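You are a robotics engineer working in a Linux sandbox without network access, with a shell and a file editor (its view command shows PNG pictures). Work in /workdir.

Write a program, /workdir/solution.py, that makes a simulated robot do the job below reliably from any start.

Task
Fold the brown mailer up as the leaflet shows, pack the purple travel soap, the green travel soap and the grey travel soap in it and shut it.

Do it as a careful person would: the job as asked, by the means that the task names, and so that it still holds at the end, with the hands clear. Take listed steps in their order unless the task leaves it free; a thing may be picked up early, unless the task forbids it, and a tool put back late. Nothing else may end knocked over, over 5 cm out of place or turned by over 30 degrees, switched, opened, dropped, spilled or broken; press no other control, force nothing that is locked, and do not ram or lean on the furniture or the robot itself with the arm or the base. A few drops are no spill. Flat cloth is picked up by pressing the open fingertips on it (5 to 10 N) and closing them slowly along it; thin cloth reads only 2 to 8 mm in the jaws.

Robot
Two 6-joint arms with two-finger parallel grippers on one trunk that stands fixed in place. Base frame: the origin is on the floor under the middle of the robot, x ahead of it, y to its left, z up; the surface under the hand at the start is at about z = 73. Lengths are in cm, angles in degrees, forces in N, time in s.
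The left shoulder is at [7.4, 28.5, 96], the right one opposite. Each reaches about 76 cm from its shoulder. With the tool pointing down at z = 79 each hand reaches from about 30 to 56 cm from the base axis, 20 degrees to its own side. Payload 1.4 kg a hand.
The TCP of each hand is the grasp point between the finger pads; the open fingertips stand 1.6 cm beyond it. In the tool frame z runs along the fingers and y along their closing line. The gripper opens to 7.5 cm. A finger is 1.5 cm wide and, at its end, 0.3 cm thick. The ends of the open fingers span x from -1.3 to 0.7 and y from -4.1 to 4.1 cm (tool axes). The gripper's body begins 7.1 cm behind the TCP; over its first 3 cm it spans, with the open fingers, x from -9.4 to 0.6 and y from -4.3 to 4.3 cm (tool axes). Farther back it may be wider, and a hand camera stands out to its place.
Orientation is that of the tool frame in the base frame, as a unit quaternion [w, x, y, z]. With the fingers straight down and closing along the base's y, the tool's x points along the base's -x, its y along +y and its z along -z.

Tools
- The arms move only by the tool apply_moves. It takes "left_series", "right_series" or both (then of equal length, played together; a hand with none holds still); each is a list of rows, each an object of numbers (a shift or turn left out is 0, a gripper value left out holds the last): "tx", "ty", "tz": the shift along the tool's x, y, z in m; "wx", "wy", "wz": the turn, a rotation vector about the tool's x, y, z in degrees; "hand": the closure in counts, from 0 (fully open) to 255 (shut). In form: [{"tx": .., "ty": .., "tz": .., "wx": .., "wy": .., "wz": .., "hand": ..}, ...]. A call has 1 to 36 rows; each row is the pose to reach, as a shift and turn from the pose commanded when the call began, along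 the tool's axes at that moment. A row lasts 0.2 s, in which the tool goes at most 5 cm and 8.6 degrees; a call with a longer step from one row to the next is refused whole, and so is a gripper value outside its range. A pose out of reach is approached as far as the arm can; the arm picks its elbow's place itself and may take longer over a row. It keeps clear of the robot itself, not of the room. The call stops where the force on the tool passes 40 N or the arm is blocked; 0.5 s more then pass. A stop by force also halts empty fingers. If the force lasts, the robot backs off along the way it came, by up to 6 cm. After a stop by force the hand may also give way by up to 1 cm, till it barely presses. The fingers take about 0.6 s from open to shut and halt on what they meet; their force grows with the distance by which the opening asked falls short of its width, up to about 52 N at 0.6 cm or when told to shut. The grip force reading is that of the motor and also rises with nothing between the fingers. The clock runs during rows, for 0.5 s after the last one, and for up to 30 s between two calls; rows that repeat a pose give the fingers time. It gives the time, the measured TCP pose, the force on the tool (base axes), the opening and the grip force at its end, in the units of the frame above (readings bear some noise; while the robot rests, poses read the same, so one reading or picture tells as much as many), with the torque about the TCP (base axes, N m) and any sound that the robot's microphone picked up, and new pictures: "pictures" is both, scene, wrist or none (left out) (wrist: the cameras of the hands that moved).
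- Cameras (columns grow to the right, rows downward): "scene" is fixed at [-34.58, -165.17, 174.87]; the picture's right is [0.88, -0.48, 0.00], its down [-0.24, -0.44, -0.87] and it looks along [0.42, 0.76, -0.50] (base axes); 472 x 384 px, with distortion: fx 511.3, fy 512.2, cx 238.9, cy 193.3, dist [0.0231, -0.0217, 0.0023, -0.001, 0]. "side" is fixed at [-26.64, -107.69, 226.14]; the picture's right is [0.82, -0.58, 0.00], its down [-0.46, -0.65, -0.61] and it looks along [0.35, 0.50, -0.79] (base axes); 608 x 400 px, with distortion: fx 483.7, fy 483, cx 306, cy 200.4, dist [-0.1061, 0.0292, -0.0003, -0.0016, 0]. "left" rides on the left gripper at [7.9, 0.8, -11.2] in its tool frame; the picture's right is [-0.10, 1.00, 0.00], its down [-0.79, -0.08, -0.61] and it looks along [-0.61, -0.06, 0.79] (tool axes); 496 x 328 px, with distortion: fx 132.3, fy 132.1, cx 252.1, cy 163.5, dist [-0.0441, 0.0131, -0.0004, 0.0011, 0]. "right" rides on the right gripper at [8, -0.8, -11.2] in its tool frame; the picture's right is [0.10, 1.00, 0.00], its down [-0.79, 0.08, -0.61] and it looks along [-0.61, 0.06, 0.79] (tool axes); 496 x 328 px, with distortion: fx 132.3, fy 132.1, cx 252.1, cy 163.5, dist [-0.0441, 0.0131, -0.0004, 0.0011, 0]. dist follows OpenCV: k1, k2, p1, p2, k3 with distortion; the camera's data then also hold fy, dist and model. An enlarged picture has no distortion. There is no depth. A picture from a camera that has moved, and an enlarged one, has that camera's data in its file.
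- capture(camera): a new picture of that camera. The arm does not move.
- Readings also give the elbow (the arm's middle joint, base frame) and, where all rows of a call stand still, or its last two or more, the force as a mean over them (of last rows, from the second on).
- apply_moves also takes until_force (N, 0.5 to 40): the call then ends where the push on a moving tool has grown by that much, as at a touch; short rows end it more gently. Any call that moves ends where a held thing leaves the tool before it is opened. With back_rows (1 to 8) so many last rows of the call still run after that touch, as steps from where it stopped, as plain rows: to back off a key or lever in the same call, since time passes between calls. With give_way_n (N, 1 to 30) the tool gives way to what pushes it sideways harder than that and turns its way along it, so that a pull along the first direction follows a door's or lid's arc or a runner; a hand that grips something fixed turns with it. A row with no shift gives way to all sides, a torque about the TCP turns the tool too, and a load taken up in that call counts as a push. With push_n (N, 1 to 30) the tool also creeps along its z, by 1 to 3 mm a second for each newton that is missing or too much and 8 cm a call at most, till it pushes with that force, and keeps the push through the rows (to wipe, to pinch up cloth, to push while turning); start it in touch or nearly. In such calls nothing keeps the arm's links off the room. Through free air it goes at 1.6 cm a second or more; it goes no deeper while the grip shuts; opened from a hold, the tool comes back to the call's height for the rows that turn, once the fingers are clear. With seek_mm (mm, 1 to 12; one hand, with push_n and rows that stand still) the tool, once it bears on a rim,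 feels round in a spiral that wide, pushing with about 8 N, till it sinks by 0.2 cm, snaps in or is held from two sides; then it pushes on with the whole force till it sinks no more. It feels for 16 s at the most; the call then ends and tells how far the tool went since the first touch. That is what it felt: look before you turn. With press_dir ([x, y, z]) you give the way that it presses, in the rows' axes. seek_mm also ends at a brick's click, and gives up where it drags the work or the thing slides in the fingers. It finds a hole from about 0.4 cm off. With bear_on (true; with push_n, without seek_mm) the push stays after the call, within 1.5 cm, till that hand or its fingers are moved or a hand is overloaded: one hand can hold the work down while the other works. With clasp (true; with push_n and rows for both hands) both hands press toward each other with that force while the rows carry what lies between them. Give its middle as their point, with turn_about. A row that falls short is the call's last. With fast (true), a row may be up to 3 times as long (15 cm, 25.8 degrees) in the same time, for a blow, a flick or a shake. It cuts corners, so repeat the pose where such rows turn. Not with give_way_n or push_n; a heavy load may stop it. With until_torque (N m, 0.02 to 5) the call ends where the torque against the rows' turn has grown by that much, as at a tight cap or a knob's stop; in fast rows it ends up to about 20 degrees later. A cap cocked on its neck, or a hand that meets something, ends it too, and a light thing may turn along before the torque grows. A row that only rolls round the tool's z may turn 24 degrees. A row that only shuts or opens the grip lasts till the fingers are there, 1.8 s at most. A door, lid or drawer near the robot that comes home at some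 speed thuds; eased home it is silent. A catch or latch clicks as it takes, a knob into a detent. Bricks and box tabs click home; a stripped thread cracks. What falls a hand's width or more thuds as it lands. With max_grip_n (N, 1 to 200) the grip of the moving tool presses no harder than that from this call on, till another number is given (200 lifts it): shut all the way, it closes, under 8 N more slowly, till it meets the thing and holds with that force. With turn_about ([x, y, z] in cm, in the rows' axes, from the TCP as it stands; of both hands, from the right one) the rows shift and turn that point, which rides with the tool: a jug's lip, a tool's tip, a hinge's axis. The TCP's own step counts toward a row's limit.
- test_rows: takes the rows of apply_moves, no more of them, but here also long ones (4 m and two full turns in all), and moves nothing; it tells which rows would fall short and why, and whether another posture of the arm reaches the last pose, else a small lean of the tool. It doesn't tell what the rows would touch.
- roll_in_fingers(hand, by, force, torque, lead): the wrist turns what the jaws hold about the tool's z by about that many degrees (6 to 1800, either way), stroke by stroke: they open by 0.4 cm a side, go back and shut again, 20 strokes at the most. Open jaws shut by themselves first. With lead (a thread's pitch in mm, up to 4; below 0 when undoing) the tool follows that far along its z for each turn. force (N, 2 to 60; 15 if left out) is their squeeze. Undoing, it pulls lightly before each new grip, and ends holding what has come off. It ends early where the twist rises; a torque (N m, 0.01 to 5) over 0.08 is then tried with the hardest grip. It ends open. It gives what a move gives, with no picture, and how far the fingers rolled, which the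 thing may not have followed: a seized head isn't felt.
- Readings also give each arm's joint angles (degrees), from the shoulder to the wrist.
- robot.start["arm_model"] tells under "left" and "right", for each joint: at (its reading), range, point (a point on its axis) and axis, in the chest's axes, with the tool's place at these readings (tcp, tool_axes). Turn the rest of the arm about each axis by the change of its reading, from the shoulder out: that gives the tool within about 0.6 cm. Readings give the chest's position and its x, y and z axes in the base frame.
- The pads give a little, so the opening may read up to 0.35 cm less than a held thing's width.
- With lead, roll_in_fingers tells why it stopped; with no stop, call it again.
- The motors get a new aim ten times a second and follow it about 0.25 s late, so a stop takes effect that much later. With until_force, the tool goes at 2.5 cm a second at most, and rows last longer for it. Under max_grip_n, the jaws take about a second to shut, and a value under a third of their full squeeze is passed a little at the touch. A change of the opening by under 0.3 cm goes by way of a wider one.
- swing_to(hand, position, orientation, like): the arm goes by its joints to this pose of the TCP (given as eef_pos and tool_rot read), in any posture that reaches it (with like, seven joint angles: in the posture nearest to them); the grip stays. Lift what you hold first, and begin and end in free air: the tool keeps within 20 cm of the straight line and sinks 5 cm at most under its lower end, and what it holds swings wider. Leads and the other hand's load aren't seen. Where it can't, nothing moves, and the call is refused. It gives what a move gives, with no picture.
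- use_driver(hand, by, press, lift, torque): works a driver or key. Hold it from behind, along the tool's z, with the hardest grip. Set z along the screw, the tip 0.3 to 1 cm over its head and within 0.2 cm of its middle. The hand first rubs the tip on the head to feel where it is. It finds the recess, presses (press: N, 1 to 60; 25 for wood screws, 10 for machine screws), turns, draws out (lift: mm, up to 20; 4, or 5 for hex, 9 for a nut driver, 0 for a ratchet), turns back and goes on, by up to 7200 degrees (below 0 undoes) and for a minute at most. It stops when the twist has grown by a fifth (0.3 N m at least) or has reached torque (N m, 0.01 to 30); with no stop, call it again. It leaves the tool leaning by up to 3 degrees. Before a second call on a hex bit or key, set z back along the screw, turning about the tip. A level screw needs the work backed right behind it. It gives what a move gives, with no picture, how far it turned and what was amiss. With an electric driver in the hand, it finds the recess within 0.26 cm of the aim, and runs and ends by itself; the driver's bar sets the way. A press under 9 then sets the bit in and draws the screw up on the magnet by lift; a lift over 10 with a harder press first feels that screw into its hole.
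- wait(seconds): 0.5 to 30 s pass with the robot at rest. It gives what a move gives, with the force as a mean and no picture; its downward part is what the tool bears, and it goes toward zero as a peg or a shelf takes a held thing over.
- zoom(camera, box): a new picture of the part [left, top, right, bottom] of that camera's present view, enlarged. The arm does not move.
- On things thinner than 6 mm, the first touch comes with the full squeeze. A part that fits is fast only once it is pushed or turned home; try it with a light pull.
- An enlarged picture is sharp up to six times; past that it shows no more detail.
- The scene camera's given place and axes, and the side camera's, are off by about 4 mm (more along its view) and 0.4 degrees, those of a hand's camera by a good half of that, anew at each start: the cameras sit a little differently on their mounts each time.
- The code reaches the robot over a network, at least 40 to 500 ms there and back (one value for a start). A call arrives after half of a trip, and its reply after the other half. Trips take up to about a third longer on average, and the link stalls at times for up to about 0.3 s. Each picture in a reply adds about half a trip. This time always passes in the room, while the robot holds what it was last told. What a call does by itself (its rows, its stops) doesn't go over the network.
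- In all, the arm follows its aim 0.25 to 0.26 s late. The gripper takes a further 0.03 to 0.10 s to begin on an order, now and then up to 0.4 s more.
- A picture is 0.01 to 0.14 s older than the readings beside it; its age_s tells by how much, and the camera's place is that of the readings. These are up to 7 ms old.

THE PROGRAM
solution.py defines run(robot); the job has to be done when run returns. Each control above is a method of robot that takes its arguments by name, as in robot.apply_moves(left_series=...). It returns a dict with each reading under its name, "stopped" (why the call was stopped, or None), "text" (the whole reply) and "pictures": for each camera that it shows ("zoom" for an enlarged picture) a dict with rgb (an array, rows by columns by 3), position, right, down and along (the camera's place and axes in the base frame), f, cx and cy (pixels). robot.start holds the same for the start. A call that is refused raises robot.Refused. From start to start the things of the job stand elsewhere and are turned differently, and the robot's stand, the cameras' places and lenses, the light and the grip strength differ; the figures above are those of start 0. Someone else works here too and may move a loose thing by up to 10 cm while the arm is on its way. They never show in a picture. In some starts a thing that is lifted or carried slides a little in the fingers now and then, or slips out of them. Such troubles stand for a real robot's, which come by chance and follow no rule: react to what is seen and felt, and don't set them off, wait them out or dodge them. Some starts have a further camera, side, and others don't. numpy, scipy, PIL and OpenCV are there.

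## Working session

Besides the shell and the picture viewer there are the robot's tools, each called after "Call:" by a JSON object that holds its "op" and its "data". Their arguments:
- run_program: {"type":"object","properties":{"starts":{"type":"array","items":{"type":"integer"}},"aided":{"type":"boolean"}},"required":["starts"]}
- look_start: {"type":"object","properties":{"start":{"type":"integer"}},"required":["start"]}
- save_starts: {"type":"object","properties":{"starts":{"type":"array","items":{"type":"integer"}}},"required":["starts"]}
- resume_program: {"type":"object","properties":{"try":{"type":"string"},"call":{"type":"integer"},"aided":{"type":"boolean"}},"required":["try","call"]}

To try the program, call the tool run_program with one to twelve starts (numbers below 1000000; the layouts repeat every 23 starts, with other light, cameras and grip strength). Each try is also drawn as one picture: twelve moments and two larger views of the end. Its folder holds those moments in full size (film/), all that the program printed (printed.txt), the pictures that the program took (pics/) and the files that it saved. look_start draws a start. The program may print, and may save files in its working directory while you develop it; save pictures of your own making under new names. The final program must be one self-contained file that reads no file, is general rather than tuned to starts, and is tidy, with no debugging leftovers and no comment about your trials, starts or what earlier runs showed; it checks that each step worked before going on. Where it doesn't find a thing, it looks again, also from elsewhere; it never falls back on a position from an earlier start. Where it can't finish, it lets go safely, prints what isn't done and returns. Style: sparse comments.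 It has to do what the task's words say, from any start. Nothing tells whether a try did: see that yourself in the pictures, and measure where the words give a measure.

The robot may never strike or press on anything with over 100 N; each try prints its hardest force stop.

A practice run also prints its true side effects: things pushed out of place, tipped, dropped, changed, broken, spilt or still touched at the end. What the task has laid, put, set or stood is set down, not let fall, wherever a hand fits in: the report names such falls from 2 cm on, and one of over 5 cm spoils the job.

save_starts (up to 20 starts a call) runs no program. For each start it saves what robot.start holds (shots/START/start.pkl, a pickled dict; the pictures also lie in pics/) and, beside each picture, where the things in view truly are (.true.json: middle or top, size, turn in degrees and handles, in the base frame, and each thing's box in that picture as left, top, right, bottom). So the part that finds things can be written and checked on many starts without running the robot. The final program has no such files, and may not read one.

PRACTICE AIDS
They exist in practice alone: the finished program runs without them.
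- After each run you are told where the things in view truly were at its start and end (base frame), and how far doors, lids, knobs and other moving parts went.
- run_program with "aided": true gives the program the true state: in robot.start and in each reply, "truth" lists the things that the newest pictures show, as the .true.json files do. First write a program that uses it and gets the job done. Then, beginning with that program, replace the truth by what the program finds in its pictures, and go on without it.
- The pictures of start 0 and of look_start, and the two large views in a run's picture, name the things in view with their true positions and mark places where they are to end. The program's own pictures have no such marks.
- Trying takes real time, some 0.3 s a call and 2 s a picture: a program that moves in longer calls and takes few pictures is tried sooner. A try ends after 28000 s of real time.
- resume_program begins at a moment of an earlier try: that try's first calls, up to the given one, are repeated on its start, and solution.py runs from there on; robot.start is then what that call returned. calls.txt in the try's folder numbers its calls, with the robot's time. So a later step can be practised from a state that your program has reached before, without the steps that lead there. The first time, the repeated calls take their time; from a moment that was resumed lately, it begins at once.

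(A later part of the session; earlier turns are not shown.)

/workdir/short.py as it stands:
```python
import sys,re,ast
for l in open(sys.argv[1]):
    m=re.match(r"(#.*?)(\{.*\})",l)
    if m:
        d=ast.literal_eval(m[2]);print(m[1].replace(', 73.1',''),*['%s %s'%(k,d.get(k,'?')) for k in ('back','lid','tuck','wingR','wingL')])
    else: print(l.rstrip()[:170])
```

```bash
cd /workdir && python3 short.py $(ls -d runs/*_start174 | tail -1)/log.txt
```

```text
  look 549 [44.1  0.5] -90 true ([45.2, 0.6], -90.0) 0.92 front 88/91 back 91/91 lid 19/19 tuck 66/67
  look 552 [44.1  0.5] -90 true ([45.2, 0.6], -90.0) 0.93 front 88/91 back 91/91 lid 19/19 tuck 66/67
      lag 0.18 extra 0.3
# 566 squeeze 70 ([45.2, 0.6], -90.0, 0)  back 91 lid 20 tuck 75 wingR 90 wingL 96
      tip [ 0.09 -3.12 17.58] F [-0.4 -0.  -0.8] w 7.51
      lag 0.25 extra 0.7
# 568 squeeze 74 ([45.2, 0.6], -90.0, 0)  back 91 lid 20 tuck 78 wingR 90 wingL 96
      tip [ 0.12 -3.18 17.31] F [-0.8  0.3 -1.8] w 7.51
      lag 0.01 extra 0.8
# 570 squeeze 88 ([45.2, 0.6], -90.0, 0)  back 91 lid 22 tuck 91 wingR 90 wingL 96
      tip [ 0.28 -3.05 15.93] F [-0.9  1.1 -2.9] w 7.51
      lag -0.19 extra 0.4
# 572 squeeze 104 ([45.7, 0.6], -90.0, 0)  back 91 lid 24 tuck 104 wingR 90 wingL 96
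      tip [ 0.34 -2.18 14.66] F [-0.9  2.  -3.2] w 6.82
      lag -1.01 extra -1.1
# 574 squeeze 120 ([48.0, 0.7], -90.0, 0)  back 91 lid 29 tuck 108 wingR 90 wingL 96
      tip [ 0.16  0.08 14.08] F [-0.5  1.9 -3.1] w 4.54
      seen 0.87 [47.13  0.85] 92 27 107
      lag -0.96 extra -0.7
# 579 (65, 81, 4.5) ([48.0, 0.7], -90.0, 0)  back 91 lid 31 tuck 107 wingR 90 wingL 96
      tip [ 0.15 -1.07 13.99] F [-1.1  0.6 -2.7] w 4.54
      seen 0.92 [46.95  0.78] 92 30 106
      lag -0.72 extra -1.1
# 584 (52, 68, 4.5) ([48.0, 0.7], -90.0, 0)  back 91 lid 45 tuck 110 wingR 90 wingL 96
      tip [ 0.01 -2.09 12.42] F [-2.   2.3 -3.8] w 4.54
      seen 0.93 [46.96  0.7 ] 91 44 107
      lag -0.41 extra -1.4
# 589 (40, 56, 4.5) ([48.3, 0.9], -91.0, 0)  back 91 lid 57 tuck 111 wingR 90 wingL 96
      tip [-0.3  -2.59 10.86] F [-0.8  1.7 -2.5] w 4.48
      lag -0.32 extra -1.6
# 591 (31, 47, 4.5) ([48.3, 0.9], -91.0, 0)  back 91 lid 65 tuck 111 wingR 90 wingL 96
      tip [-0.26 -3.04  9.7 ] F [-1.2  2.5 -3. ] w 4.48
      lag 0.44 extra -1.3
# 593 (22, 70, 7.5) ([48.4, 0.8], -91.0, 0)  back 91 lid 70 tuck 106 wingR 90 wingL 96
      tip [-0.03 -4.44  9.26] F [-0.3 -0.7 -1.8] w 7.51
      lag 1.02 extra -0.4
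# 595 (0, 60, 7.5) ([48.4, 0.8], -91.0, 0)  back 91 lid 86 tuck 94 wingR 90 wingL 96
      tip [-0.27 -4.5   6.64] F [-0.8  0.4 -4.9] w 7.51
      lag 0.19 extra -0.2
# 597 (0, 60, 7.5) ([48.4, 0.8], -91.0, 0)  back 91 lid 92 tuck 88 wingR 89 wingL 96
      tip [-0.07 -5.02  5.87] F [ 0.3 -1.2 -6.7] w 7.51
  look 601 [47.1  0.9] -91 true ([48.3, 0.8], -91.0) 0.95 front 87/89 back 91/91 lid 85/92 tuck 90/88
# 605 end ([48.3, 0.8], -91.0, 0)  back 91 lid 92 tuck 88 wingR 89 wingL 96
```

```bash
cd /workdir && python3 build.py solution.py && python3 lint.py solution.py; wc solution.py; cp solution.py good_v5.py; rm -rf src_v5; cp -r src src_v5; cat src/h_job.py
```

```text
2068 lines
default never given build_edges step 313
default never given build_patches step 334
default never given shows border 420
default never given bend limit 1324
default never given fold_ear peak 1399
longest 137
 2068 12234 99488 solution.py
from g_lid import *

WALLS = {'back': 5, 'lid': 5, 'front': 5}
OUTERS = {**WALLS, 'outerR': 5, 'outerL': 5}
FLAPS = 'wingR', 'wingL', 'tuck'


class Job(Closer):
    """The steps of the leaflet. Each checks its result, and can be begun anew with both hands free."""

    def measure(self, *folds):
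        self.look(1.5, {**WALLS, **dict.fromkeys(folds, 10)})

    def insist(self, step, name, least, also=(), wish=0):
        """Repeats a fold till the pictures show that it stands at that angle at least; for the wish, only once."""
        for attempt in range(4):
            if self.sight.angles[name] > max(least, wish * (attempt < 2)):
                return
            if attempt == 3:
                raise Trouble('the fold "%s" springs back too far' % name)
            step(attempt)
            self.measure(name, *also)

    def put_aside(self, kind, keep_off):
        """One slide of a soap to a place off these outlines (without any, to an easy grasp), or to a corner on its way."""
        side, soap = self.soap_side(kind), self.soaps[kind]
        here = soap[:3, 3]
        places, corners = self.soap_places(kind, keep_off, 60 if keep_off else 42), self.soap_places(kind, [], 62, 4.5)[::2]
        for clear in (2, 0.4):
            near = self.slides(kind, here, corners, clear) & (np.linalg.norm(corners - here, axis=1) > 3)
            for by_corner, start in enumerate([here, *corners[near][:60]]):
                straight = self.slides(kind, start, places, clear)
                for place in places[straight]:
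                    if keep_off or self.soap_grasp(side, pose(place, soap[:3, :3]), 4) is not None:
                        self.slide_soap(kind, start if by_corner else place)
                        return True
                places = places[~straight]
        return False

    def clear_table(self, goal):
        lanes = [hull([[x, y] for x in (31, goal[0, 3] + 9) for y in (-40, 40)]), disc(goal[:3, 3], 27), disc(np.array([41, 0]), 28)]
        for _ in range(12):
            keep_off = self.sweep(goal) + lanes
            in_way = [kind for kind, soap in self.soaps.items()
                      if distance(keep_off, np.vstack([soap_outline(soap), soap[:2, 3]])).min() < 0.8]
            if not in_way:
                return
            if not any(self.put_aside(kind, keep_off) for kind in sorted(in_way, key=lambda k: -abs(self.soaps[k][1, 3]))):
                break
        raise Trouble('the soaps could not be put out of the way')

    def drag_into_place(self):
        goal = self.work_place()
        for strokes in range(12):
            self.clear_table(goal)
            if max(np.divide(gap(self.sight.box, goal), [2, 5])) < max(1, strokes / 4) and self.flat_room(self.sight.box) > 1:
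                return
            self.drag_blank(self.next_stroke(self.sight.box, goal))
        raise Trouble('the blank could not be laid out')

    def lay_out(self):
        self.drag_into_place()
        self.check_soaps()
        self.clear_table(self.work_place())

    def start_front(self):
        """The front wall is the lever that tips the lid up for the right hand; the higher it rests, the better."""
        goal = self.work_place()
        if self.sight.angles['front'] < 12 and max(np.divide(gap(self.sight.box, goal), [3.5, 8])) > 1:
            self.drag_into_place()
        self.insist(lambda attempt: self.lift_front((10, 8, 11)[attempt]), 'front', 20)
        if gap(self.sight.box, goal)[0] > 5:
            self.draw_blank(goal[:3, 3])
            self.look(2.5, WALLS)
        self.insist(lambda attempt: self.bend_front(0, (180, 60, 0), 66 + 5 * attempt, 2), 'front', 27, wish=31)

    def raise_back(self):
        def fold(_):
            self.start_front()
            self.under_lid()
            self.sight.angles['front'] -= 5
            azimuth = 75 - heading(self.sight.box)
            attitudes = {angle: (azimuth, dip, 90) for angle, dip in ((45, 17), (95, 20), (120, 35), (148, 50))}
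            self.bend('right', self.wall_stage(1, 1, 1, attitudes), np.linspace(44, 148, 10), 12)
            self.unhold()
            self.lead(1, [[3, 18, 9]], (azimuth, 25, 90))
            self.sight.angles.update(back=79, lid=-12)
            self.park('left')
        self.insist(fold, 'back', 64)

    def raise_front(self):
        def finish(attempt):
            self.bend_front(3.7, (150, 62, -32), 146 + 3 * attempt, 12)
            self.park('left')
        self.insist(lambda _: self.bend_front(0, (180, 60, 0), 105, 1), 'front', 45)
        self.insist(finish, 'front', 78, ['ear_fL', 'ear_fR'])

    def take(self, k, dip=65, force=6, x=41, *spot):
        """Grips the front wall, unless this hand has it already, and brings the box in front of the robot."""
        if not self.gripped:
            self.grip_front(k, dip, *spot)
            self.shift_box(on_table(x, -k, -90), force)
            self.look(1.5, WALLS)

    def fold_ears(self, k):
        def fold(wall):
            self.take(-k)
            self.fold_ear(k, wall)
        for wall, name in ((-1, 'ear_f'), (1, 'ear_b')):
            self.insist(lambda _: fold(wall), name + LETTER[k], 58)

    def ears_left(self):
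        self.fold_ears(-1)
        self.hand_over()

    def ears_right(self):
        self.fold_ears(1)

    def hand_over(self):
        if self.gripped:
            side = self.gripped[0]
            self.let_go()
            self.park(side)
            self.look(1.0, WALLS)

    def fold_outer(self, k, dip):
        def fold(_):
            self.take(-k, dip)
            self.under_side(k)
            self.raise_side(k)
            self.leave_side(k)
        self.insist(fold, 'outer' + LETTER[k], 25)

    def outer_right(self):
        self.fold_outer(1, 65)
        self.hand_over()

    def outer_left(self):
        self.fold_outer(-1, 78)
        if self.gripped:
            self.let_go()
        self.look(1.0, OUTERS)

    def lock_left(self):
        """The ears prop the double wall up unless their walls stand upright. So the right hand sets the back wall upright,
        the left hand pinches it fast in the double wall, and the right hand goes on to hold the front wall."""
        for attempt in range(3):
            self.pinch_back_ear(1)
            if attempt:
                brace = self.brace
                self.bear_on_side(-1, 0, 1.8)
                self.brace = brace
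            self.right_back_wall()
            if not attempt:
                self.look(1.0, OUTERS)
                self.roll_side(-1)
            for _ in range(3):
                self.look(1.0, WALLS)
                if self.sight.angles['back'] > 87:
                    break
                self.right_back_wall()
            self.clamp_side(-1)
            self.jaws('right', 3)
            self.move('right', [pose(8 * UP) @ self.command['right']])
            self.look(1.0, {**WALLS, 'outerR': 5})
            if self.sight.angles['back'] < 86 and not attempt:
                continue
            self.grip_front(1, 72, 6)
            if not self.seat_side(-1) and attempt == 2:
                self.free_side(-1)
                raise Trouble('the left wall did not lock')
            self.let_go()
            self.look(1.0, {**WALLS, 'outerR': 5})
            if -1 in self.locked:
                return

    def lock_right(self):
        self.roll_side(1)
        for _ in range(2):
            self.clamp_side(1)
            if self.seat_side(1):
                break
        self.sight.angles['front'] = 89
        self.free_side(1)

    def lock_sides(self):
        if not self.locked:
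            self.lock_left()
            self.lock_right()
            self.free_side(-1)
        elif 1 not in self.locked:
            self.grip_front(-1, 72, 6.5)
            self.shift_box(self.sight.box, 6)
            self.lock_right()
        self.park('right')
        self.hand_over()
        self.measure('outerR', 'outerL')
        if len(self.locked) < 2 or min(self.sight.angles['outerR'], self.sight.angles['outerL']) < 80:
            raise Trouble('a side wall did not lock')

    def pack_soaps(self):
        for _ in range(16):
            if not self.soaps:
                self.park_both()
                self.look(1.0, WALLS)
                return
            kind = min(self.soaps, key=lambda k: (self.soap_side(k), self.soaps[k][0, 3]))
            side = self.soap_side(kind)
            if abs(self.where(other(side))[1, 3]) < 25:
                self.park(other(side))
            if self.soap_grasp(side, self.soaps[kind]) is None:
                self.put_aside(kind, [])
            else:
                self.pack(kind)
        raise Trouble('the soaps could not be packed')

    def set_wings(self, wish):
        """A wing that leans out lands on the side wall, one that leans in stops the tuck. Work on one can bend the other back."""
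        def fold(k, attempt):
            first = k > 0 and self.sight.angles['wingR'] < 45
            self.take(-k, 65, 5, 40 + k)
            self.fold_wing(k, 171, 1.5 if attempt == 2 else 0.5 * first)
            self.park(SIDE_OF[k])
            self.let_go()
            self.park(SIDE_OF[-k])
        for k in (1, -1):
            self.insist(lambda attempt: fold(k, attempt), 'wing' + LETTER[k], 78, FLAPS, wish)

    def fold_wings(self):
        self.set_wings(84.5)
        self.set_wings(82)

    def fold_tuck(self, wish=46):
        def fold(attempt):
            self.take(-1, 45, 6, 41, 5.2, 5)
            self.crease_tuck(1, 98 + 6 * attempt)
            self.let_go()
            self.park('left')
        self.insist(fold, 'tuck', 35, FLAPS, wish)

    def shut(self):
        def lead_down(attempt):
            if self.sight.angles['lid'] > 30:
                raise Trouble('the lid is half shut')
            if attempt:
                self.measure('wingR', 'wingL')
            if min(self.sight.angles['wingR'], self.sight.angles['wingL']) <= 80:
                self.park_both()
                self.set_wings(80)
            self.fold_tuck(0)
            if self.sight.angles['lid'] < 5 and max(np.divide(gap(self.sight.box, on_table(41, 0, -90)), [3.5, 10])) > 1:
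                self.take(-1, 45, 6, 41, 5.2, 5)
                self.hand_over()
            if self.squeeze_tuck(1):
                self.lower_lid(1)
            self.park('right')
            self.wait(5)
        self.insist(lead_down, 'lid', 76, ['tuck'])

    def free_hands(self):
        holders = [SIDE_OF[k] for k in self.locked] + list(self.gripped or ())[:1]
        self.gripped = None
        for side in sorted(SIDES, key=holders.count):
            try:
                self.withdraw(side)
            except Trouble:
                pass
        self.park_both()

    def recover(self, folds):
        self.free_hands()
        if self.table is not None:
            self.measure(*folds)

    STEPS = {
        'survey': (), 'lay_out': (), 'start_front': ('front',), 'raise_back': ('front', 'back'),
        'raise_front': ('front', 'ear_fL', 'ear_fR'), 'ears_left': ('front', 'ear_fL', 'ear_bL'), 'ears_right': ('ear_fR', 'ear_bR'),
        'outer_right': ('outerR',), 'outer_left': ('outerL',), 'lock_sides': ('back', 'outerR', 'outerL'),
        'pack_soaps': (), 'fold_wings': FLAPS, 'fold_tuck': FLAPS, 'shut': ('lid', 'tuck'),
    }

    def perform(self, name):
        for attempt in range(4):
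            try:
                if attempt:
                    self.recover(self.STEPS[name])
                return getattr(self, name)()
            except Exception as trouble:
                self.report(name, trouble)
                if attempt == 3:
                    raise

    def report(self, name, trouble):
        print('%s: %s' % (name.replace('_', ' '), trouble))

    def give_up(self):
        try:
            self.free_hands()
        except Exception as trouble:
            self.report('letting go', trouble)


def run(robot):
    job = Job(robot)
    todo = list(job.STEPS)
    try:
        while todo:
            job.perform(todo[0])
            del todo[0]
    except Exception:
        job.give_up()
        print('Not done:', ', '.join(todo).replace('_', ' '))
    else:
        print('The mailer is folded, packed and shut.')
```

```bash
cd /workdir && cat src/g_lid.py
```

```text
from f_fold import *


class Closer(Folder):
    """Packs the mailer and shuts it."""

    def soap_grasp(self, side, soap, least=1.2):
        """The upright grasp on a soap at that pose that leaves the arm most room, or None."""
        clearances = self.room_check(side, OPEN)
        grasps = [soap @ tip_at([0, 0, -0.25], axes([-0.17 * flip, 0, -1], [flip, 0, 0]), np.array([-1, 0, 1.5])) for flip in (1, -1)]
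        rooms = [min(clearances(pose(h * UP) @ T)[[0, 2]].min() for h in (0, 8)) for T in grasps]
        return grasps[np.argmax(rooms)] if max(rooms) > least else None

    def holds_soap(self, side):
        return abs(self.width(side) - SOAP[1] + 0.15) < 0.5

    def pick(self, kind):
        """Tells whether the soap is now in the hand."""
        side = self.soap_side(kind)
        self.travel(side, pose(7 * UP) @ self.soap_grasp(side, self.soaps[kind]), OPEN)
        if self.look_at_soap(side, kind) > 2:
            return False
        grasp = self.soap_grasp(side, self.soaps[kind])
        if grasp is None or gap(grasp, self.where(side))[1] > 25:
            return False
        self.move(side, [self.aim(side, pose(h * UP) @ grasp) for h in (3.5, 0)])
        self.jaws(side, 0, grip=20)
        if not self.holds_soap(side):
            self.jaws(side, OPEN)
            self.move(side, [self.aim(side, pose(7 * UP) @ grasp)])
            return False
        self.carrying = self.soaps.pop(kind)
        return True

    def set_down(self, side, goal):
        if not (self.holds_soap(side) and self.move(side, [self.aim(side, pose(-0.2 * UP) @ goal)]) and self.holds_soap(side)):
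            raise Trouble('a soap slipped')
        self.mark('placed', side)
        self.carrying = None
        self.jaws(side, 5.8)

    def pack(self, kind):
        """Carries a soap low over the table, lifts it over the side wall and sets it on the others."""
        side = self.soap_side(kind)
        if not self.pick(kind):
            return
        grasp, under = self.where(side), [F[2, 3] + SOAP[2] for F in self.packed if abs(F[0, 3]) < 7]
        place = pose([0, 0.3, max(under, default=CARD + SOAP[2] / 2)])
        try:
            goal = self.soap_grasp(side, self.sight.box @ place)
            if goal is None:
                raise Trouble('the mailer is out of reach')
            above = pose((10.7 - place[2, 3]) * UP) @ goal
            self.move(side, [self.aim(side, pose(3 * UP) @ grasp)], speed=2)
            beside = pose([0, 20 * OUTWARD[side], -6.8]) @ above
            if self.holds_soap(side) and self.room_check(side, SOAP[1])(beside).min() > 0.8:
                self.travel(side, beside)
            if self.holds_soap(side):
                self.travel(side, above)
                self.settle(side, above, 0.25)
            self.set_down(side, goal)
        except Trouble:
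            self.soaps[kind] = self.carrying
            if self.holds_soap(side):
                self.put_back(side, kind, grasp)
                raise
            self.find_fallen(side, kind)
            return
        self.packed.append(place)
        self.move(side, [self.aim(side, above)], speed=2.5)

    def put_back(self, side, kind, grasp):
        soap = self.soaps.pop(kind)
        try:
            self.travel(side, pose(3 * UP) @ grasp)
            self.set_down(side, grasp)
        finally:
            self.soaps[kind], self.carrying = soap, None

    def find_fallen(self, side, kind):
        """After a slip: the soap lies in the mailer or somewhere on the table."""
        self.carrying, T = None, self.where(side)
        self.move(side, [self.aim(side, pose(max(1, TABLE + 14 - T[2, 3]) * UP) @ T)], speed=2.5)
        self.jaws(side, OPEN)
        views, floor = [self.capture(side)], hull(apply(self.sight.box, [[x, y, 0] for x in (-7, 7) for y in (-3, 3)]))
        inner, score = max((find_soap(views, kind, floor, TABLE + CARD + n * SOAP[2]) for n in range(len(self.packed) + 1)),
                           key=lambda found: found[1])
        outer, other_score = find_soap(views, kind, disc(T[:3, 3], 16))
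        if score > max(SURE - 0.1, other_score - 0.1):
            del self.soaps[kind]
            self.packed.append(inv(self.sight.box) @ inner)
        else:
            self.soaps[kind] = outer if other_score > SURE else self.seek_soap(side, kind)
        self.note('fallen', kind, score, other_score)

    def panel(self, name, **angles):
        return self.sight.box @ panel_frames({**self.sight.angles, **angles})[name]

    def fold_wing(self, k, peak=171, dwell=0):
        """One finger leads the wing round; the other stays behind the lid, and the jaws press the fold."""
        side, lid, m = SIDE_OF[k], self.panel('lid'), np.array([k, 1, 1])
        z = rot([0, 1, 0], -15) @ [-np.cos(0.35), -np.sin(0.35), 0]
        R = axes(m * z, m * (rot([0, 1, 0], -15) @ [np.sin(0.35), -np.cos(0.35), 0]))
        front = np.sign(R[2, 1])

        def stage(angle, load, d=4.4, off=0.35, room=0.8):
            c, s = np.cos(np.radians(angle)), np.sin(np.radians(angle))
            point = m * [9.22 + d * c + off * s, 18.6, CARD / 2 + d * s - off * c]
            opening = max(0, (point - m * [9.22, 18.6, 0]) @ R[:, 1] * front - 0.15 + room)
            T = lid @ tip_at(point, R, TIP + [0, front * (opening / 2 + 0.15), 0])
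            return T, lid[:3, :3] @ (m * [-s, 0, c]) * load, opening

        def run(stages):
            self.press(side, [s[:2] for s in stages], openings=[s[2] for s in stages])

        self.travel(side, stage(0, 0, 8.5, 2.2)[0], 0)
        run([stage(0, 0, 4.4, 2.2), stage(0, 0)] + [stage(a, 0.6 + a / 60) for a in range(15, 61, 15)])
        run([stage(a, 0.6 + a / 60) for a in range(75, 106, 15)] + [stage(120, 2.6, 5), stage(135, 2.6, 5.5)])
        run([(T, self.push(k, [-2, 0, 0]), w) for T, _, w in (stage(150, 0, 5.2, 0.15, 0.3), stage(peak, 0, 5, 0.15, 0))])
        if dwell:
            self.wait(dwell)
        run([stage(a, 0, 5) for a in (140, 120, 100, 80)] + [stage(50, 0, 7)])
        self.mark('off', side)
        self.sight.angles['wing' + LETTER[k]] = 90

    def crease_tuck(self, k, peak):
        """Pinches the tuck and turns it down. The wrist cannot point upward, so the lid leans back for it."""
        side, angles = SIDE_OF[k], self.sight.angles
        start, rest = max(30, angles['tuck'] + 10), 0.62 * (peak - 14)
        lid, leant = angles['lid'], min(angles['lid'], 168 - angles['back'] - peak)

        def pinch(tuck, lid, d=3.5, behind=0):
            F = self.panel('tuck', tuck=tuck, lid=lid)
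            return F @ tip_at([k * 4, 23.18 + d, CARD / 2 - behind], axes([-0.8 * k, -1, 0], [k, 0, 0]))

        def turn_tuck(first, last):
            stages = np.linspace(first, last, 7)
            self.press(side, [(pinch(a, b), -force * self.panel('lid', lid=b)[:3, 2]) for a, b, force in stages], 1.5)

        behind = (start - angles['tuck']) / 15
        self.travel(side, pinch(start, lid, 8, behind), OPEN)
        self.move(side, [self.aim(side, pinch(start, lid, 3.5, behind))])
        self.move(side, [self.aim(side, pinch(start, lid, 3.5, b)) for b in (behind / 2, 0)], [3, 0], 0.3, 20)
        turn_tuck([start, lid, 0], [peak, leant, 1.5])
        self.wait(7)
        self.mark('peak', side)
        angles.update(tuck=rest, lid=min(lid, leant + 14))
        turn_tuck([peak, leant, 1.5], [rest, angles['lid'], 0])
        self.jaws(side, 4)
        self.move(side, [self.aim(side, pinch(rest, angles['lid'], 10))])
        self.mark('off', side)

    def astride(self, k, point, dip, finger, opening):
        """The jaws astride the fold between lid and tuck, with the front (-1) or rear (1) fingertip at the point."""
        R = axes(slant(90, dip) - [0.7 * k, 0, 0], [k, 0, 0])
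        tip = TIP + [0, finger * np.sign(R[1, 1]) * opening / 2, 0]
        return self.sight.box @ tip_at(point, R, tip), tip

    def lid_frames(self, rise, tuck=0):
        return panel_frames({**self.sight.angles, 'lid': 180 - self.sight.angles['back'] - rise, 'tuck': tuck})

    def squeeze_tuck(self, k):
        """The front finger presses the tuck in, with the lid giving way, till both lie between the jaws. Tells whether they do."""
        side, extra, way = SIDE_OF[k], 0.0, []

        def stage(rise, tuck, opening, lift=0):
            F = self.lid_frames(rise, tuck)['tuck']
            for dip in range(84, 55, -4):
                T, tip = self.astride(k, apply(F, [0, 28.0, -lift]), dip, -1, opening)
                if self.elbow_room(side, T) > 1.5:
                    break
            return T, tip, self.sight.box[:3, :3] @ F[:3, 2]

        rise, rest = 180 - self.sight.angles['back'] - self.sight.angles['lid'], self.sight.angles['tuck']
        low = np.clip(rise - 78 + rest, 70, 80)
        above = stage(rise, rest, OPEN, 2)[0]
        self.travel(side, above, OPEN)
        self.move(side, [self.aim(side, stage(rise, rest, OPEN)[0])], speed=1.0)
        squeeze = (0.4, 0.7 * rest + 24, OPEN), (0.8, 0.4 * rest + 48, OPEN), (1, 88, OPEN), (1, 104, 6.8), (0.9, 120, 4.5)
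        for share, tuck, opening in squeeze:
            T, tip, normal = stage(rise + share * (low - rise), tuck, opening)
            way.append(T)
            for _ in range(3):
                self.move(side, [self.aim(side, T, normal * (min(4.5, (tuck - rest) / 12) + extra), tip)], opening, 1.0, 200)
                lag, more = self.lag_behind(side, T, tip, normal)
                extra = np.clip(extra + np.clip(more, -1.5, 1.5), -2, 3)
                self.note('lag', round(lag, 2), 'extra', round(extra, 1))
                self.mark('squeeze %d' % tuck, side, tip)
                if lag < 0.7:
                    break
            if lag > 1.5:
                self.move(side, [self.aim(side, T) for T in way[::-1] + [above]], OPEN, 1.0)
                return False
        return True

    def follow_box(self, rise):
        """With the jaws astride the fold: measures the box, which slides if a wing stops the tuck. Tells whether the fold is held."""
        back = self.sight.angles['back']
        self.sight.angles.update(back=90, lid=90 - rise, tuck=120)
        fit = self.size_up(1.2, {'back': 2, 'lid': 6, 'tuck': 9})[1]
        self.note('seen', round(fit.share, 2), fit.box[:2, 3].round(2), *[round(fit.angles[h]) for h in ('back', 'lid', 'tuck')])
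        if fit.share > 0.6:
            self.sight.accept(fit)
        self.sight.angles['back'] = back
        return self.sight.angles['tuck'] > 104

    def lower_lid(self, k):
        """Leads the squeezed fold down till the tuck is behind the front wall, lets it go there and presses the lid home."""
        side, extra = SIDE_OF[k], 0.0

        def run(*stages, press=0):
            nonlocal extra
            commands = []
            for rise, dip, opening in stages:
                F = self.lid_frames(rise)['lid']
                T, tip = self.astride(k, apply(F, [0, 19.9, 0]), dip, 1, opening)
                normal = self.sight.box[:3, :3] @ F[:3, 2]
                commands.append(self.aim(side, T, normal * (np.interp(rise, [30, 90], [3, 0.5]) + extra + press), tip))
            self.move(side, commands, [s[2] for s in stages], 1.0)
            lag, more = self.lag_behind(side, T, tip, normal)
            extra = np.clip(extra + np.clip(more, -1.5, 1.5), -2, 4)
            self.note('lag', round(lag, 2), 'extra', round(extra, 1))
            self.mark(str(stages[-1]), side)
            return lag

        def reaches(rise, slack):
            for _ in range(4):
                lag = run((rise, rise + 16, 4.5))
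                if lag < slack:
                    break
            return lag < 1.5 and (rise < 50 or self.follow_box(rise))

        self.follow_box(76)
        if all(reaches(*stage) for stage in ((65, 1), (52, 1), (40, 1), (31, 0.35))):
            self.sight.angles['back'] = 91
            run((28, 60, 4.4), (26, 70, 4.8), (24, 70, 6), (22, 70, OPEN))
            run((15, 66, OPEN), (8, 63, OPEN), (0, 60, OPEN), press=1)
            run((0, 60, OPEN), press=4)
            self.wait(15)
            self.sight.angles.update(lid=90, tuck=90)
        else:
            extra = -2.0
            run((65, 81, 4.5), (80, 84, 4.5), (80, 84, OPEN))
            self.sight.angles.update(lid=10, tuck=70)
        T = self.where(side)
        self.move(side, [self.aim(side, pose(h * UP) @ T) for h in (0, 2, 7, 13)])
```

Call:
{"op": "run_program", "data": {"starts": [179,180,181,182,183,184,185,186,187,188,189,190]}}

```text
start 179: the program ran to its end; ended at 1005 s after 517 calls; force stops 0; side effects: none; picture: runs/137_start179/film.png
truly, at the start (base frame, cm): brown mailer middle [50.0, 2.0, 73.1], turned 107.0 degrees; travel soap middle [45.3, 42.8, 73.9], turned 87.0 degrees; brown mailer inside top [49.6, 1.8, 73.3], turned 107.0 degrees; travel soap middle [60.7, 40.2, 73.9], turned -22.0 degrees; travel soap middle [53.9, -37.7, 73.9], turned 40.0 degrees; brown mailer tuck flap middle [24.7, -5.8, 73.1], turned to -0.0 degrees (shut 90.0, open 0.0); brown mailer lid middle [32.9, -3.3, 73.1], turned to -0.0 degrees (shut 90.0, open 0.0); brown mailer right back ear middle [37.9, 11.2, 73.1], turned to 0.0 degrees (shut 90.0, open 0.0); brown mailer right inner wall middle [43.6, 22.9, 73.1], turned to 0.0 degrees (shut 90.0, open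 0.0); brown mailer right wall top middle [44.7, 19.2, 73.1], turned to 0.0 degrees (shut 90.0, open 0.0); brown mailer right lid wing middle [29.4, 8.1, 73.1], turned to 0.0 degrees (shut 90.0, open 0.0); brown mailer left lid wing middle [36.4, -14.7, 73.1], turned to 0.0 degrees (shut 90.0, open 0.0); brown mailer right outer wall middle [45.9, 15.3, 73.1], turned to -0.0 degrees (shut 90.0, open 0.0); brown mailer back wall middle [41.4, -0.7, 73.1], turned to -0.0 degrees (shut 90.0, open 0.0); brown mailer left back ear middle [45.2, -12.5, 73.1], turned to 0.0 degrees (shut 90.0, open 0.0); brown mailer right front ear middle [54.9, 16.4, 73.1], turned to -0.0 degrees (shut 90.0, open 0.0)
truly, at the end (base frame, cm): brown mailer middle [39.7, 0.5, 73.1], turned -90.0 degrees; travel soap middle [39.4, 0.5, 74.2], turned -90.0 degrees; brown mailer inside top [40.1, 0.5, 73.3], turned -90.0 degrees; travel soap middle [39.4, 0.1, 76.0], turned -90.0 degrees; travel soap middle [40.0, 0.7, 77.8], turned 89.0 degrees; brown mailer right wall top middle [39.7, -9.5, 80.4], turned to 92.8 degrees (shut 90.0, open 0.0); brown mailer left wall top middle [39.7, 10.6, 80.4], turned to 91.4 degrees (shut 90.0, open 0.0); brown mailer right front ear middle [36.6, -9.5, 76.7], turned to 89.5 degrees (shut 90.0, open 0.0); brown mailer right outer wall middle [39.7, -9.8, 76.8], turned to 89.6 degrees (shut 90.0, open 0.0); brown mailer left front ear middle [36.6, 10.5, 76.7], turned to 89.5 degrees (shut 90.0, open 0.0); brown mailer left outer wall middle [39.7, 10.9, 76.8], turned to 89.6 degrees (shut 90.0, open 0.0); brown mailer right inner wall middle [39.7, -9.1, 76.8], turned to 86.7 degrees (shut 90.0, open 0.0); brown mailer right lid wing middle [39.9,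 -8.6, 77.5], turned to 91.7 degrees (shut 90.0, open 0.0); brown mailer left lid wing middle [39.9, 9.8, 77.5], turned to 89.2 degrees (shut 90.0, open 0.0); brown mailer left inner wall middle [39.7, 10.2, 76.8], turned to 88.1 degrees (shut 90.0, open 0.0); brown mailer right back ear middle [42.6, -9.5, 76.6], turned to 89.5 degrees (shut 90.0, open 0.0)
truly, parts that move: brown mailer tuck flap turns from 90 (shut) to 0 (open) degrees: -0 at the start, -4.7 to 126.7 on the way, 88.1 at the end; brown mailer lid turns from 90 (shut) to 0 (open) degrees: -0 at the start, -18.8 to 91.6 on the way, 91.5 at the end; brown mailer right back ear turns from 90 (shut) to 0 (open) degrees: 0 at the start, -6.5 to 146.5 on the way, 89.5 at the end; brown mailer right inner wall turns from 90 (shut) to 0 (open) degrees: 0 at the start, 0 to 104.5 on the way, 86.7 at the end; brown mailer right wall top turns from 90 (shut) to 0 (open) degrees: 0 at the start, 0 to 99.3 on the way, 92.8 at the end; brown mailer right lid wing turns from 90 (shut) to 0 (open) degrees: 0 at the start, -0.1 to 171.5 on the way, 91.7 at the end; brown mailer left lid wing turns from 90 (shut) to 0 (open) degrees: 0 at the start, -1.8 to 168.3 on the way, 89.2 at the end; brown mailer right outer wall turns from 90 (shut) to 0 (open) degrees: -0 at the start, -0.1 to 90.3 on the way, 89.6 at the end
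The mailer is folded, packed and shut.

start 180: the program ran to its end; ended at 937 s after 545 calls; force stops 0; side effects: none; picture: runs/137_start180/film.png
truly, at the start (base frame, cm): brown mailer middle [51.5, -10.0, 73.1], turned 60.0 degrees; travel soap middle [43.5, 33.2, 73.9], turned 54.0 degrees; brown mailer inside top [51.2, -9.8, 73.3], turned 60.0 degrees; travel soap middle [70.5, 32.4, 73.9], turned 46.0 degrees; travel soap middle [44.1, -59.2, 73.9], turned -77.0 degrees; brown mailer left back ear middle [37.6, -16.4, 73.1], turned to 0.0 degrees (shut 90.0, open 0.0); brown mailer left outer wall middle [44.6, -22.2, 73.1], turned to -0.0 degrees (shut 90.0, open 0.0); brown mailer left wall top middle [42.6, -25.6, 73.1], turned to 0.0 degrees (shut 90.0, open 0.0); brown mailer left inner wall middle [40.7, -29.0, 73.1], turned to 0.0 degrees (shut 90.0, open 0.0); brown mailer left lid wing middle [30.1, -11.5, 73.1], turned to 0.0 degrees (shut 90.0, open 0.0); brown mailer back wall middle [43.6, -5.5, 73.1], turned to -0.0 degrees (shut 90.0, open 0.0); brown mailer left front ear middle [53.1, -25.2, 73.1], turned to -0.0 degrees (shut 90.0, open 0.0); brown mailer tuck flap middle [28.5, 3.1, 73.1], turned to -0.0 degrees (shut 90.0, open 0.0); brown mailer right lid wing middle [41.8, 9.2, 73.1], turned to 0.0 degrees (shut 90.0, open 0.0); brown mailer lid middle [35.9, -1.1, 73.1], turned to -0.0 degrees (shut 90.0, open 0.0); brown mailer front wall middle [59.3, -14.5, 73.1], turned to -0.0 degrees (shut 90.0, open 0.0)
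truly, at the end (base frame, cm): brown mailer middle [40.6, 0.2, 73.1], turned -91.0 degrees; travel soap middle [41.0, 0.5, 74.2], turned -91.0 degrees; brown mailer inside top [41.0, 0.2, 73.3], turned -91.0 degrees; travel soap middle [41.0, 0.0, 76.0], turned -92.0 degrees; travel soap middle [40.8, -0.3, 77.8], turned 89.0 degrees; brown mailer left wall top middle [40.8, 10.2, 80.4], turned to 91.8 degrees (shut 90.0, open 0.0); brown mailer left front ear middle [37.8, 10.3, 76.7], turned to 89.5 degrees (shut 90.0, open 0.0); brown mailer right wall top middle [40.5, -9.8, 80.4], turned to 92.1 degrees (shut 90.0, open 0.0); brown mailer left outer wall middle [40.8, 10.5, 76.8], turned to 89.6 degrees (shut 90.0, open 0.0); brown mailer left lid wing middle [41.0, 9.4, 77.5], turned to 89.2 degrees (shut 90.0, open 0.0); brown mailer left inner wall middle [40.8, 9.8, 76.8], turned to 87.6 degrees (shut 90.0, open 0.0); brown mailer right front ear middle [37.4, -9.8, 76.7], turned to 89.5 degrees (shut 90.0, open 0.0); brown mailer left back ear middle [43.7, 10.2, 76.6], turned to 89.5 degrees (shut 90.0, open 0.0); brown mailer right outer wall middle [40.5, -10.2, 76.8], turned to 89.6 degrees (shut 90.0, open 0.0); brown mailer right inner wall middle [40.5, -9.4, 76.8], turned to 87.4 degrees (shut 90.0, open 0.0); brown mailer right lid wing middle [40.7, -9.0, 77.5], turned to 90.4 degrees (shut 90.0, open 0.0)
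truly, parts that move: brown mailer left back ear turns from 90 (shut) to 0 (open) degrees: 0 at the start, -6.6 to 149.7 on the way, 89.5 at the end; brown mailer left outer wall turns from 90 (shut) to 0 (open) degrees: -0 at the start, -0.4 to 90.3 on the way, 89.6 at the end; brown mailer left wall top turns from 90 (shut) to 0 (open) degrees: 0 at the start, 0 to 93.4 on the way, 91.8 at the end; brown mailer left inner wall turns from 90 (shut) to 0 (open) degrees: 0 at the start, 0 to 115.5 on the way, 87.6 at the end; brown mailer left lid wing turns from 90 (shut) to 0 (open) degrees: 0 at the start, 0 to 169 on the way, 89.2 at the end; brown mailer back wall turns from 90 (shut) to 0 (open) degrees: -0 at the start, -0.5 to 138.3 on the way, 91 at the end; brown mailer left front ear turns from 90 (shut) to 0 (open) degrees: -0 at the start, -19.9 to 157.4 on the way, 89.5 at the end; brown mailer tuck flap turns from 90 (shut) to 0 (open) degrees: -0 at the start, -5.5 to 127.1 on the way, 88.1 at the end
The mailer is folded, packed and shut.

start 181: the program ran to its end; ended at 931 s after 520 calls; force stops 0; side effects: none; picture: runs/137_start181/film.png
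truly, at the start (base frame, cm): brown mailer middle [37.2, 8.3, 73.1], turned -112.0 degrees; travel soap middle [33.3, 41.9, 73.9], turned -38.0 degrees; brown mailer inside top [37.5, 8.2, 73.3], turned -112.0 degrees; travel soap middle [54.0, 49.4, 73.9], turned 132.0 degrees; travel soap middle [40.3, -29.1, 73.9], turned 109.0 degrees; brown mailer right front ear middle [24.2, 0.2, 73.1], turned to -0.0 degrees (shut 90.0, open 0.0); brown mailer right outer wall middle [31.8, -4.6, 73.1], turned to -0.0 degrees (shut 90.0, open 0.0); brown mailer right wall top middle [30.3, -8.3, 73.1], turned to 0.0 degrees (shut 90.0, open 0.0); brown mailer left front ear middle [33.6, 23.2, 73.1], turned to -0.0 degrees (shut 90.0, open 0.0); brown mailer right inner wall middle [28.8, -11.9, 73.1], turned to 0.0 degrees (shut 90.0, open 0.0); brown mailer front wall middle [28.8, 11.7, 73.1], turned to -0.0 degrees (shut 90.0, open 0.0); brown mailer right back ear middle [40.7, -6.5, 73.1], turned to 0.0 degrees (shut 90.0, open 0.0); brown mailer left wall top middle [44.0, 25.0, 73.1], turned to 0.0 degrees (shut 90.0, open 0.0); brown mailer left outer wall middle [42.5, 21.3, 73.1], turned to -0.0 degrees (shut 90.0, open 0.0); brown mailer left inner wall middle [45.5, 28.6, 73.1], turned to 0.0 degrees (shut 90.0, open 0.0); brown mailer back wall middle [45.5, 4.9, 73.1], turned to -0.0 degrees (shut 90.0, open 0.0)
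truly, at the end (base frame, cm): brown mailer middle [40.5, 1.4, 73.1], turned -90.0 degrees; travel soap middle [40.4, 1.2, 74.2], turned -91.0 degrees; brown mailer inside top [40.9, 1.4, 73.3], turned -90.0 degrees; travel soap middle [40.4, 1.2, 76.0], turned 89.0 degrees; travel soap middle [40.9, 1.6, 77.8], turned -92.0 degrees; brown mailer left wall top middle [40.5, 11.4, 80.5], turned to 90.0 degrees (shut 90.0, open 0.0); brown mailer right wall top middle [40.5, -8.6, 80.4], turned to 92.5 degrees (shut 90.0, open 0.0); brown mailer left front ear middle [37.4, 11.4, 76.7], turned to 89.5 degrees (shut 90.0, open 0.0); brown mailer left outer wall middle [40.5, 11.7, 76.8], turned to 89.6 degrees (shut 90.0, open 0.0); brown mailer right front ear middle [37.4, -8.6, 76.7], turned to 89.5 degrees (shut 90.0, open 0.0); brown mailer left lid wing middle [40.7, 10.6, 77.5], turned to 89.2 degrees (shut 90.0, open 0.0); brown mailer left inner wall middle [40.5, 11.0, 76.9], turned to 89.5 degrees (shut 90.0, open 0.0); brown mailer right outer wall middle [40.5, -9.0, 76.8], turned to 89.6 degrees (shut 90.0, open 0.0); brown mailer right inner wall middle [40.5, -8.2, 76.8], turned to 86.9 degrees (shut 90.0, open 0.0); brown mailer right lid wing middle [40.7, -7.8, 77.5], turned to 89.9 degrees (shut 90.0, open 0.0); brown mailer left back ear middle [43.4, 11.4, 76.6], turned to 89.5 degrees (shut 90.0, open 0.0)
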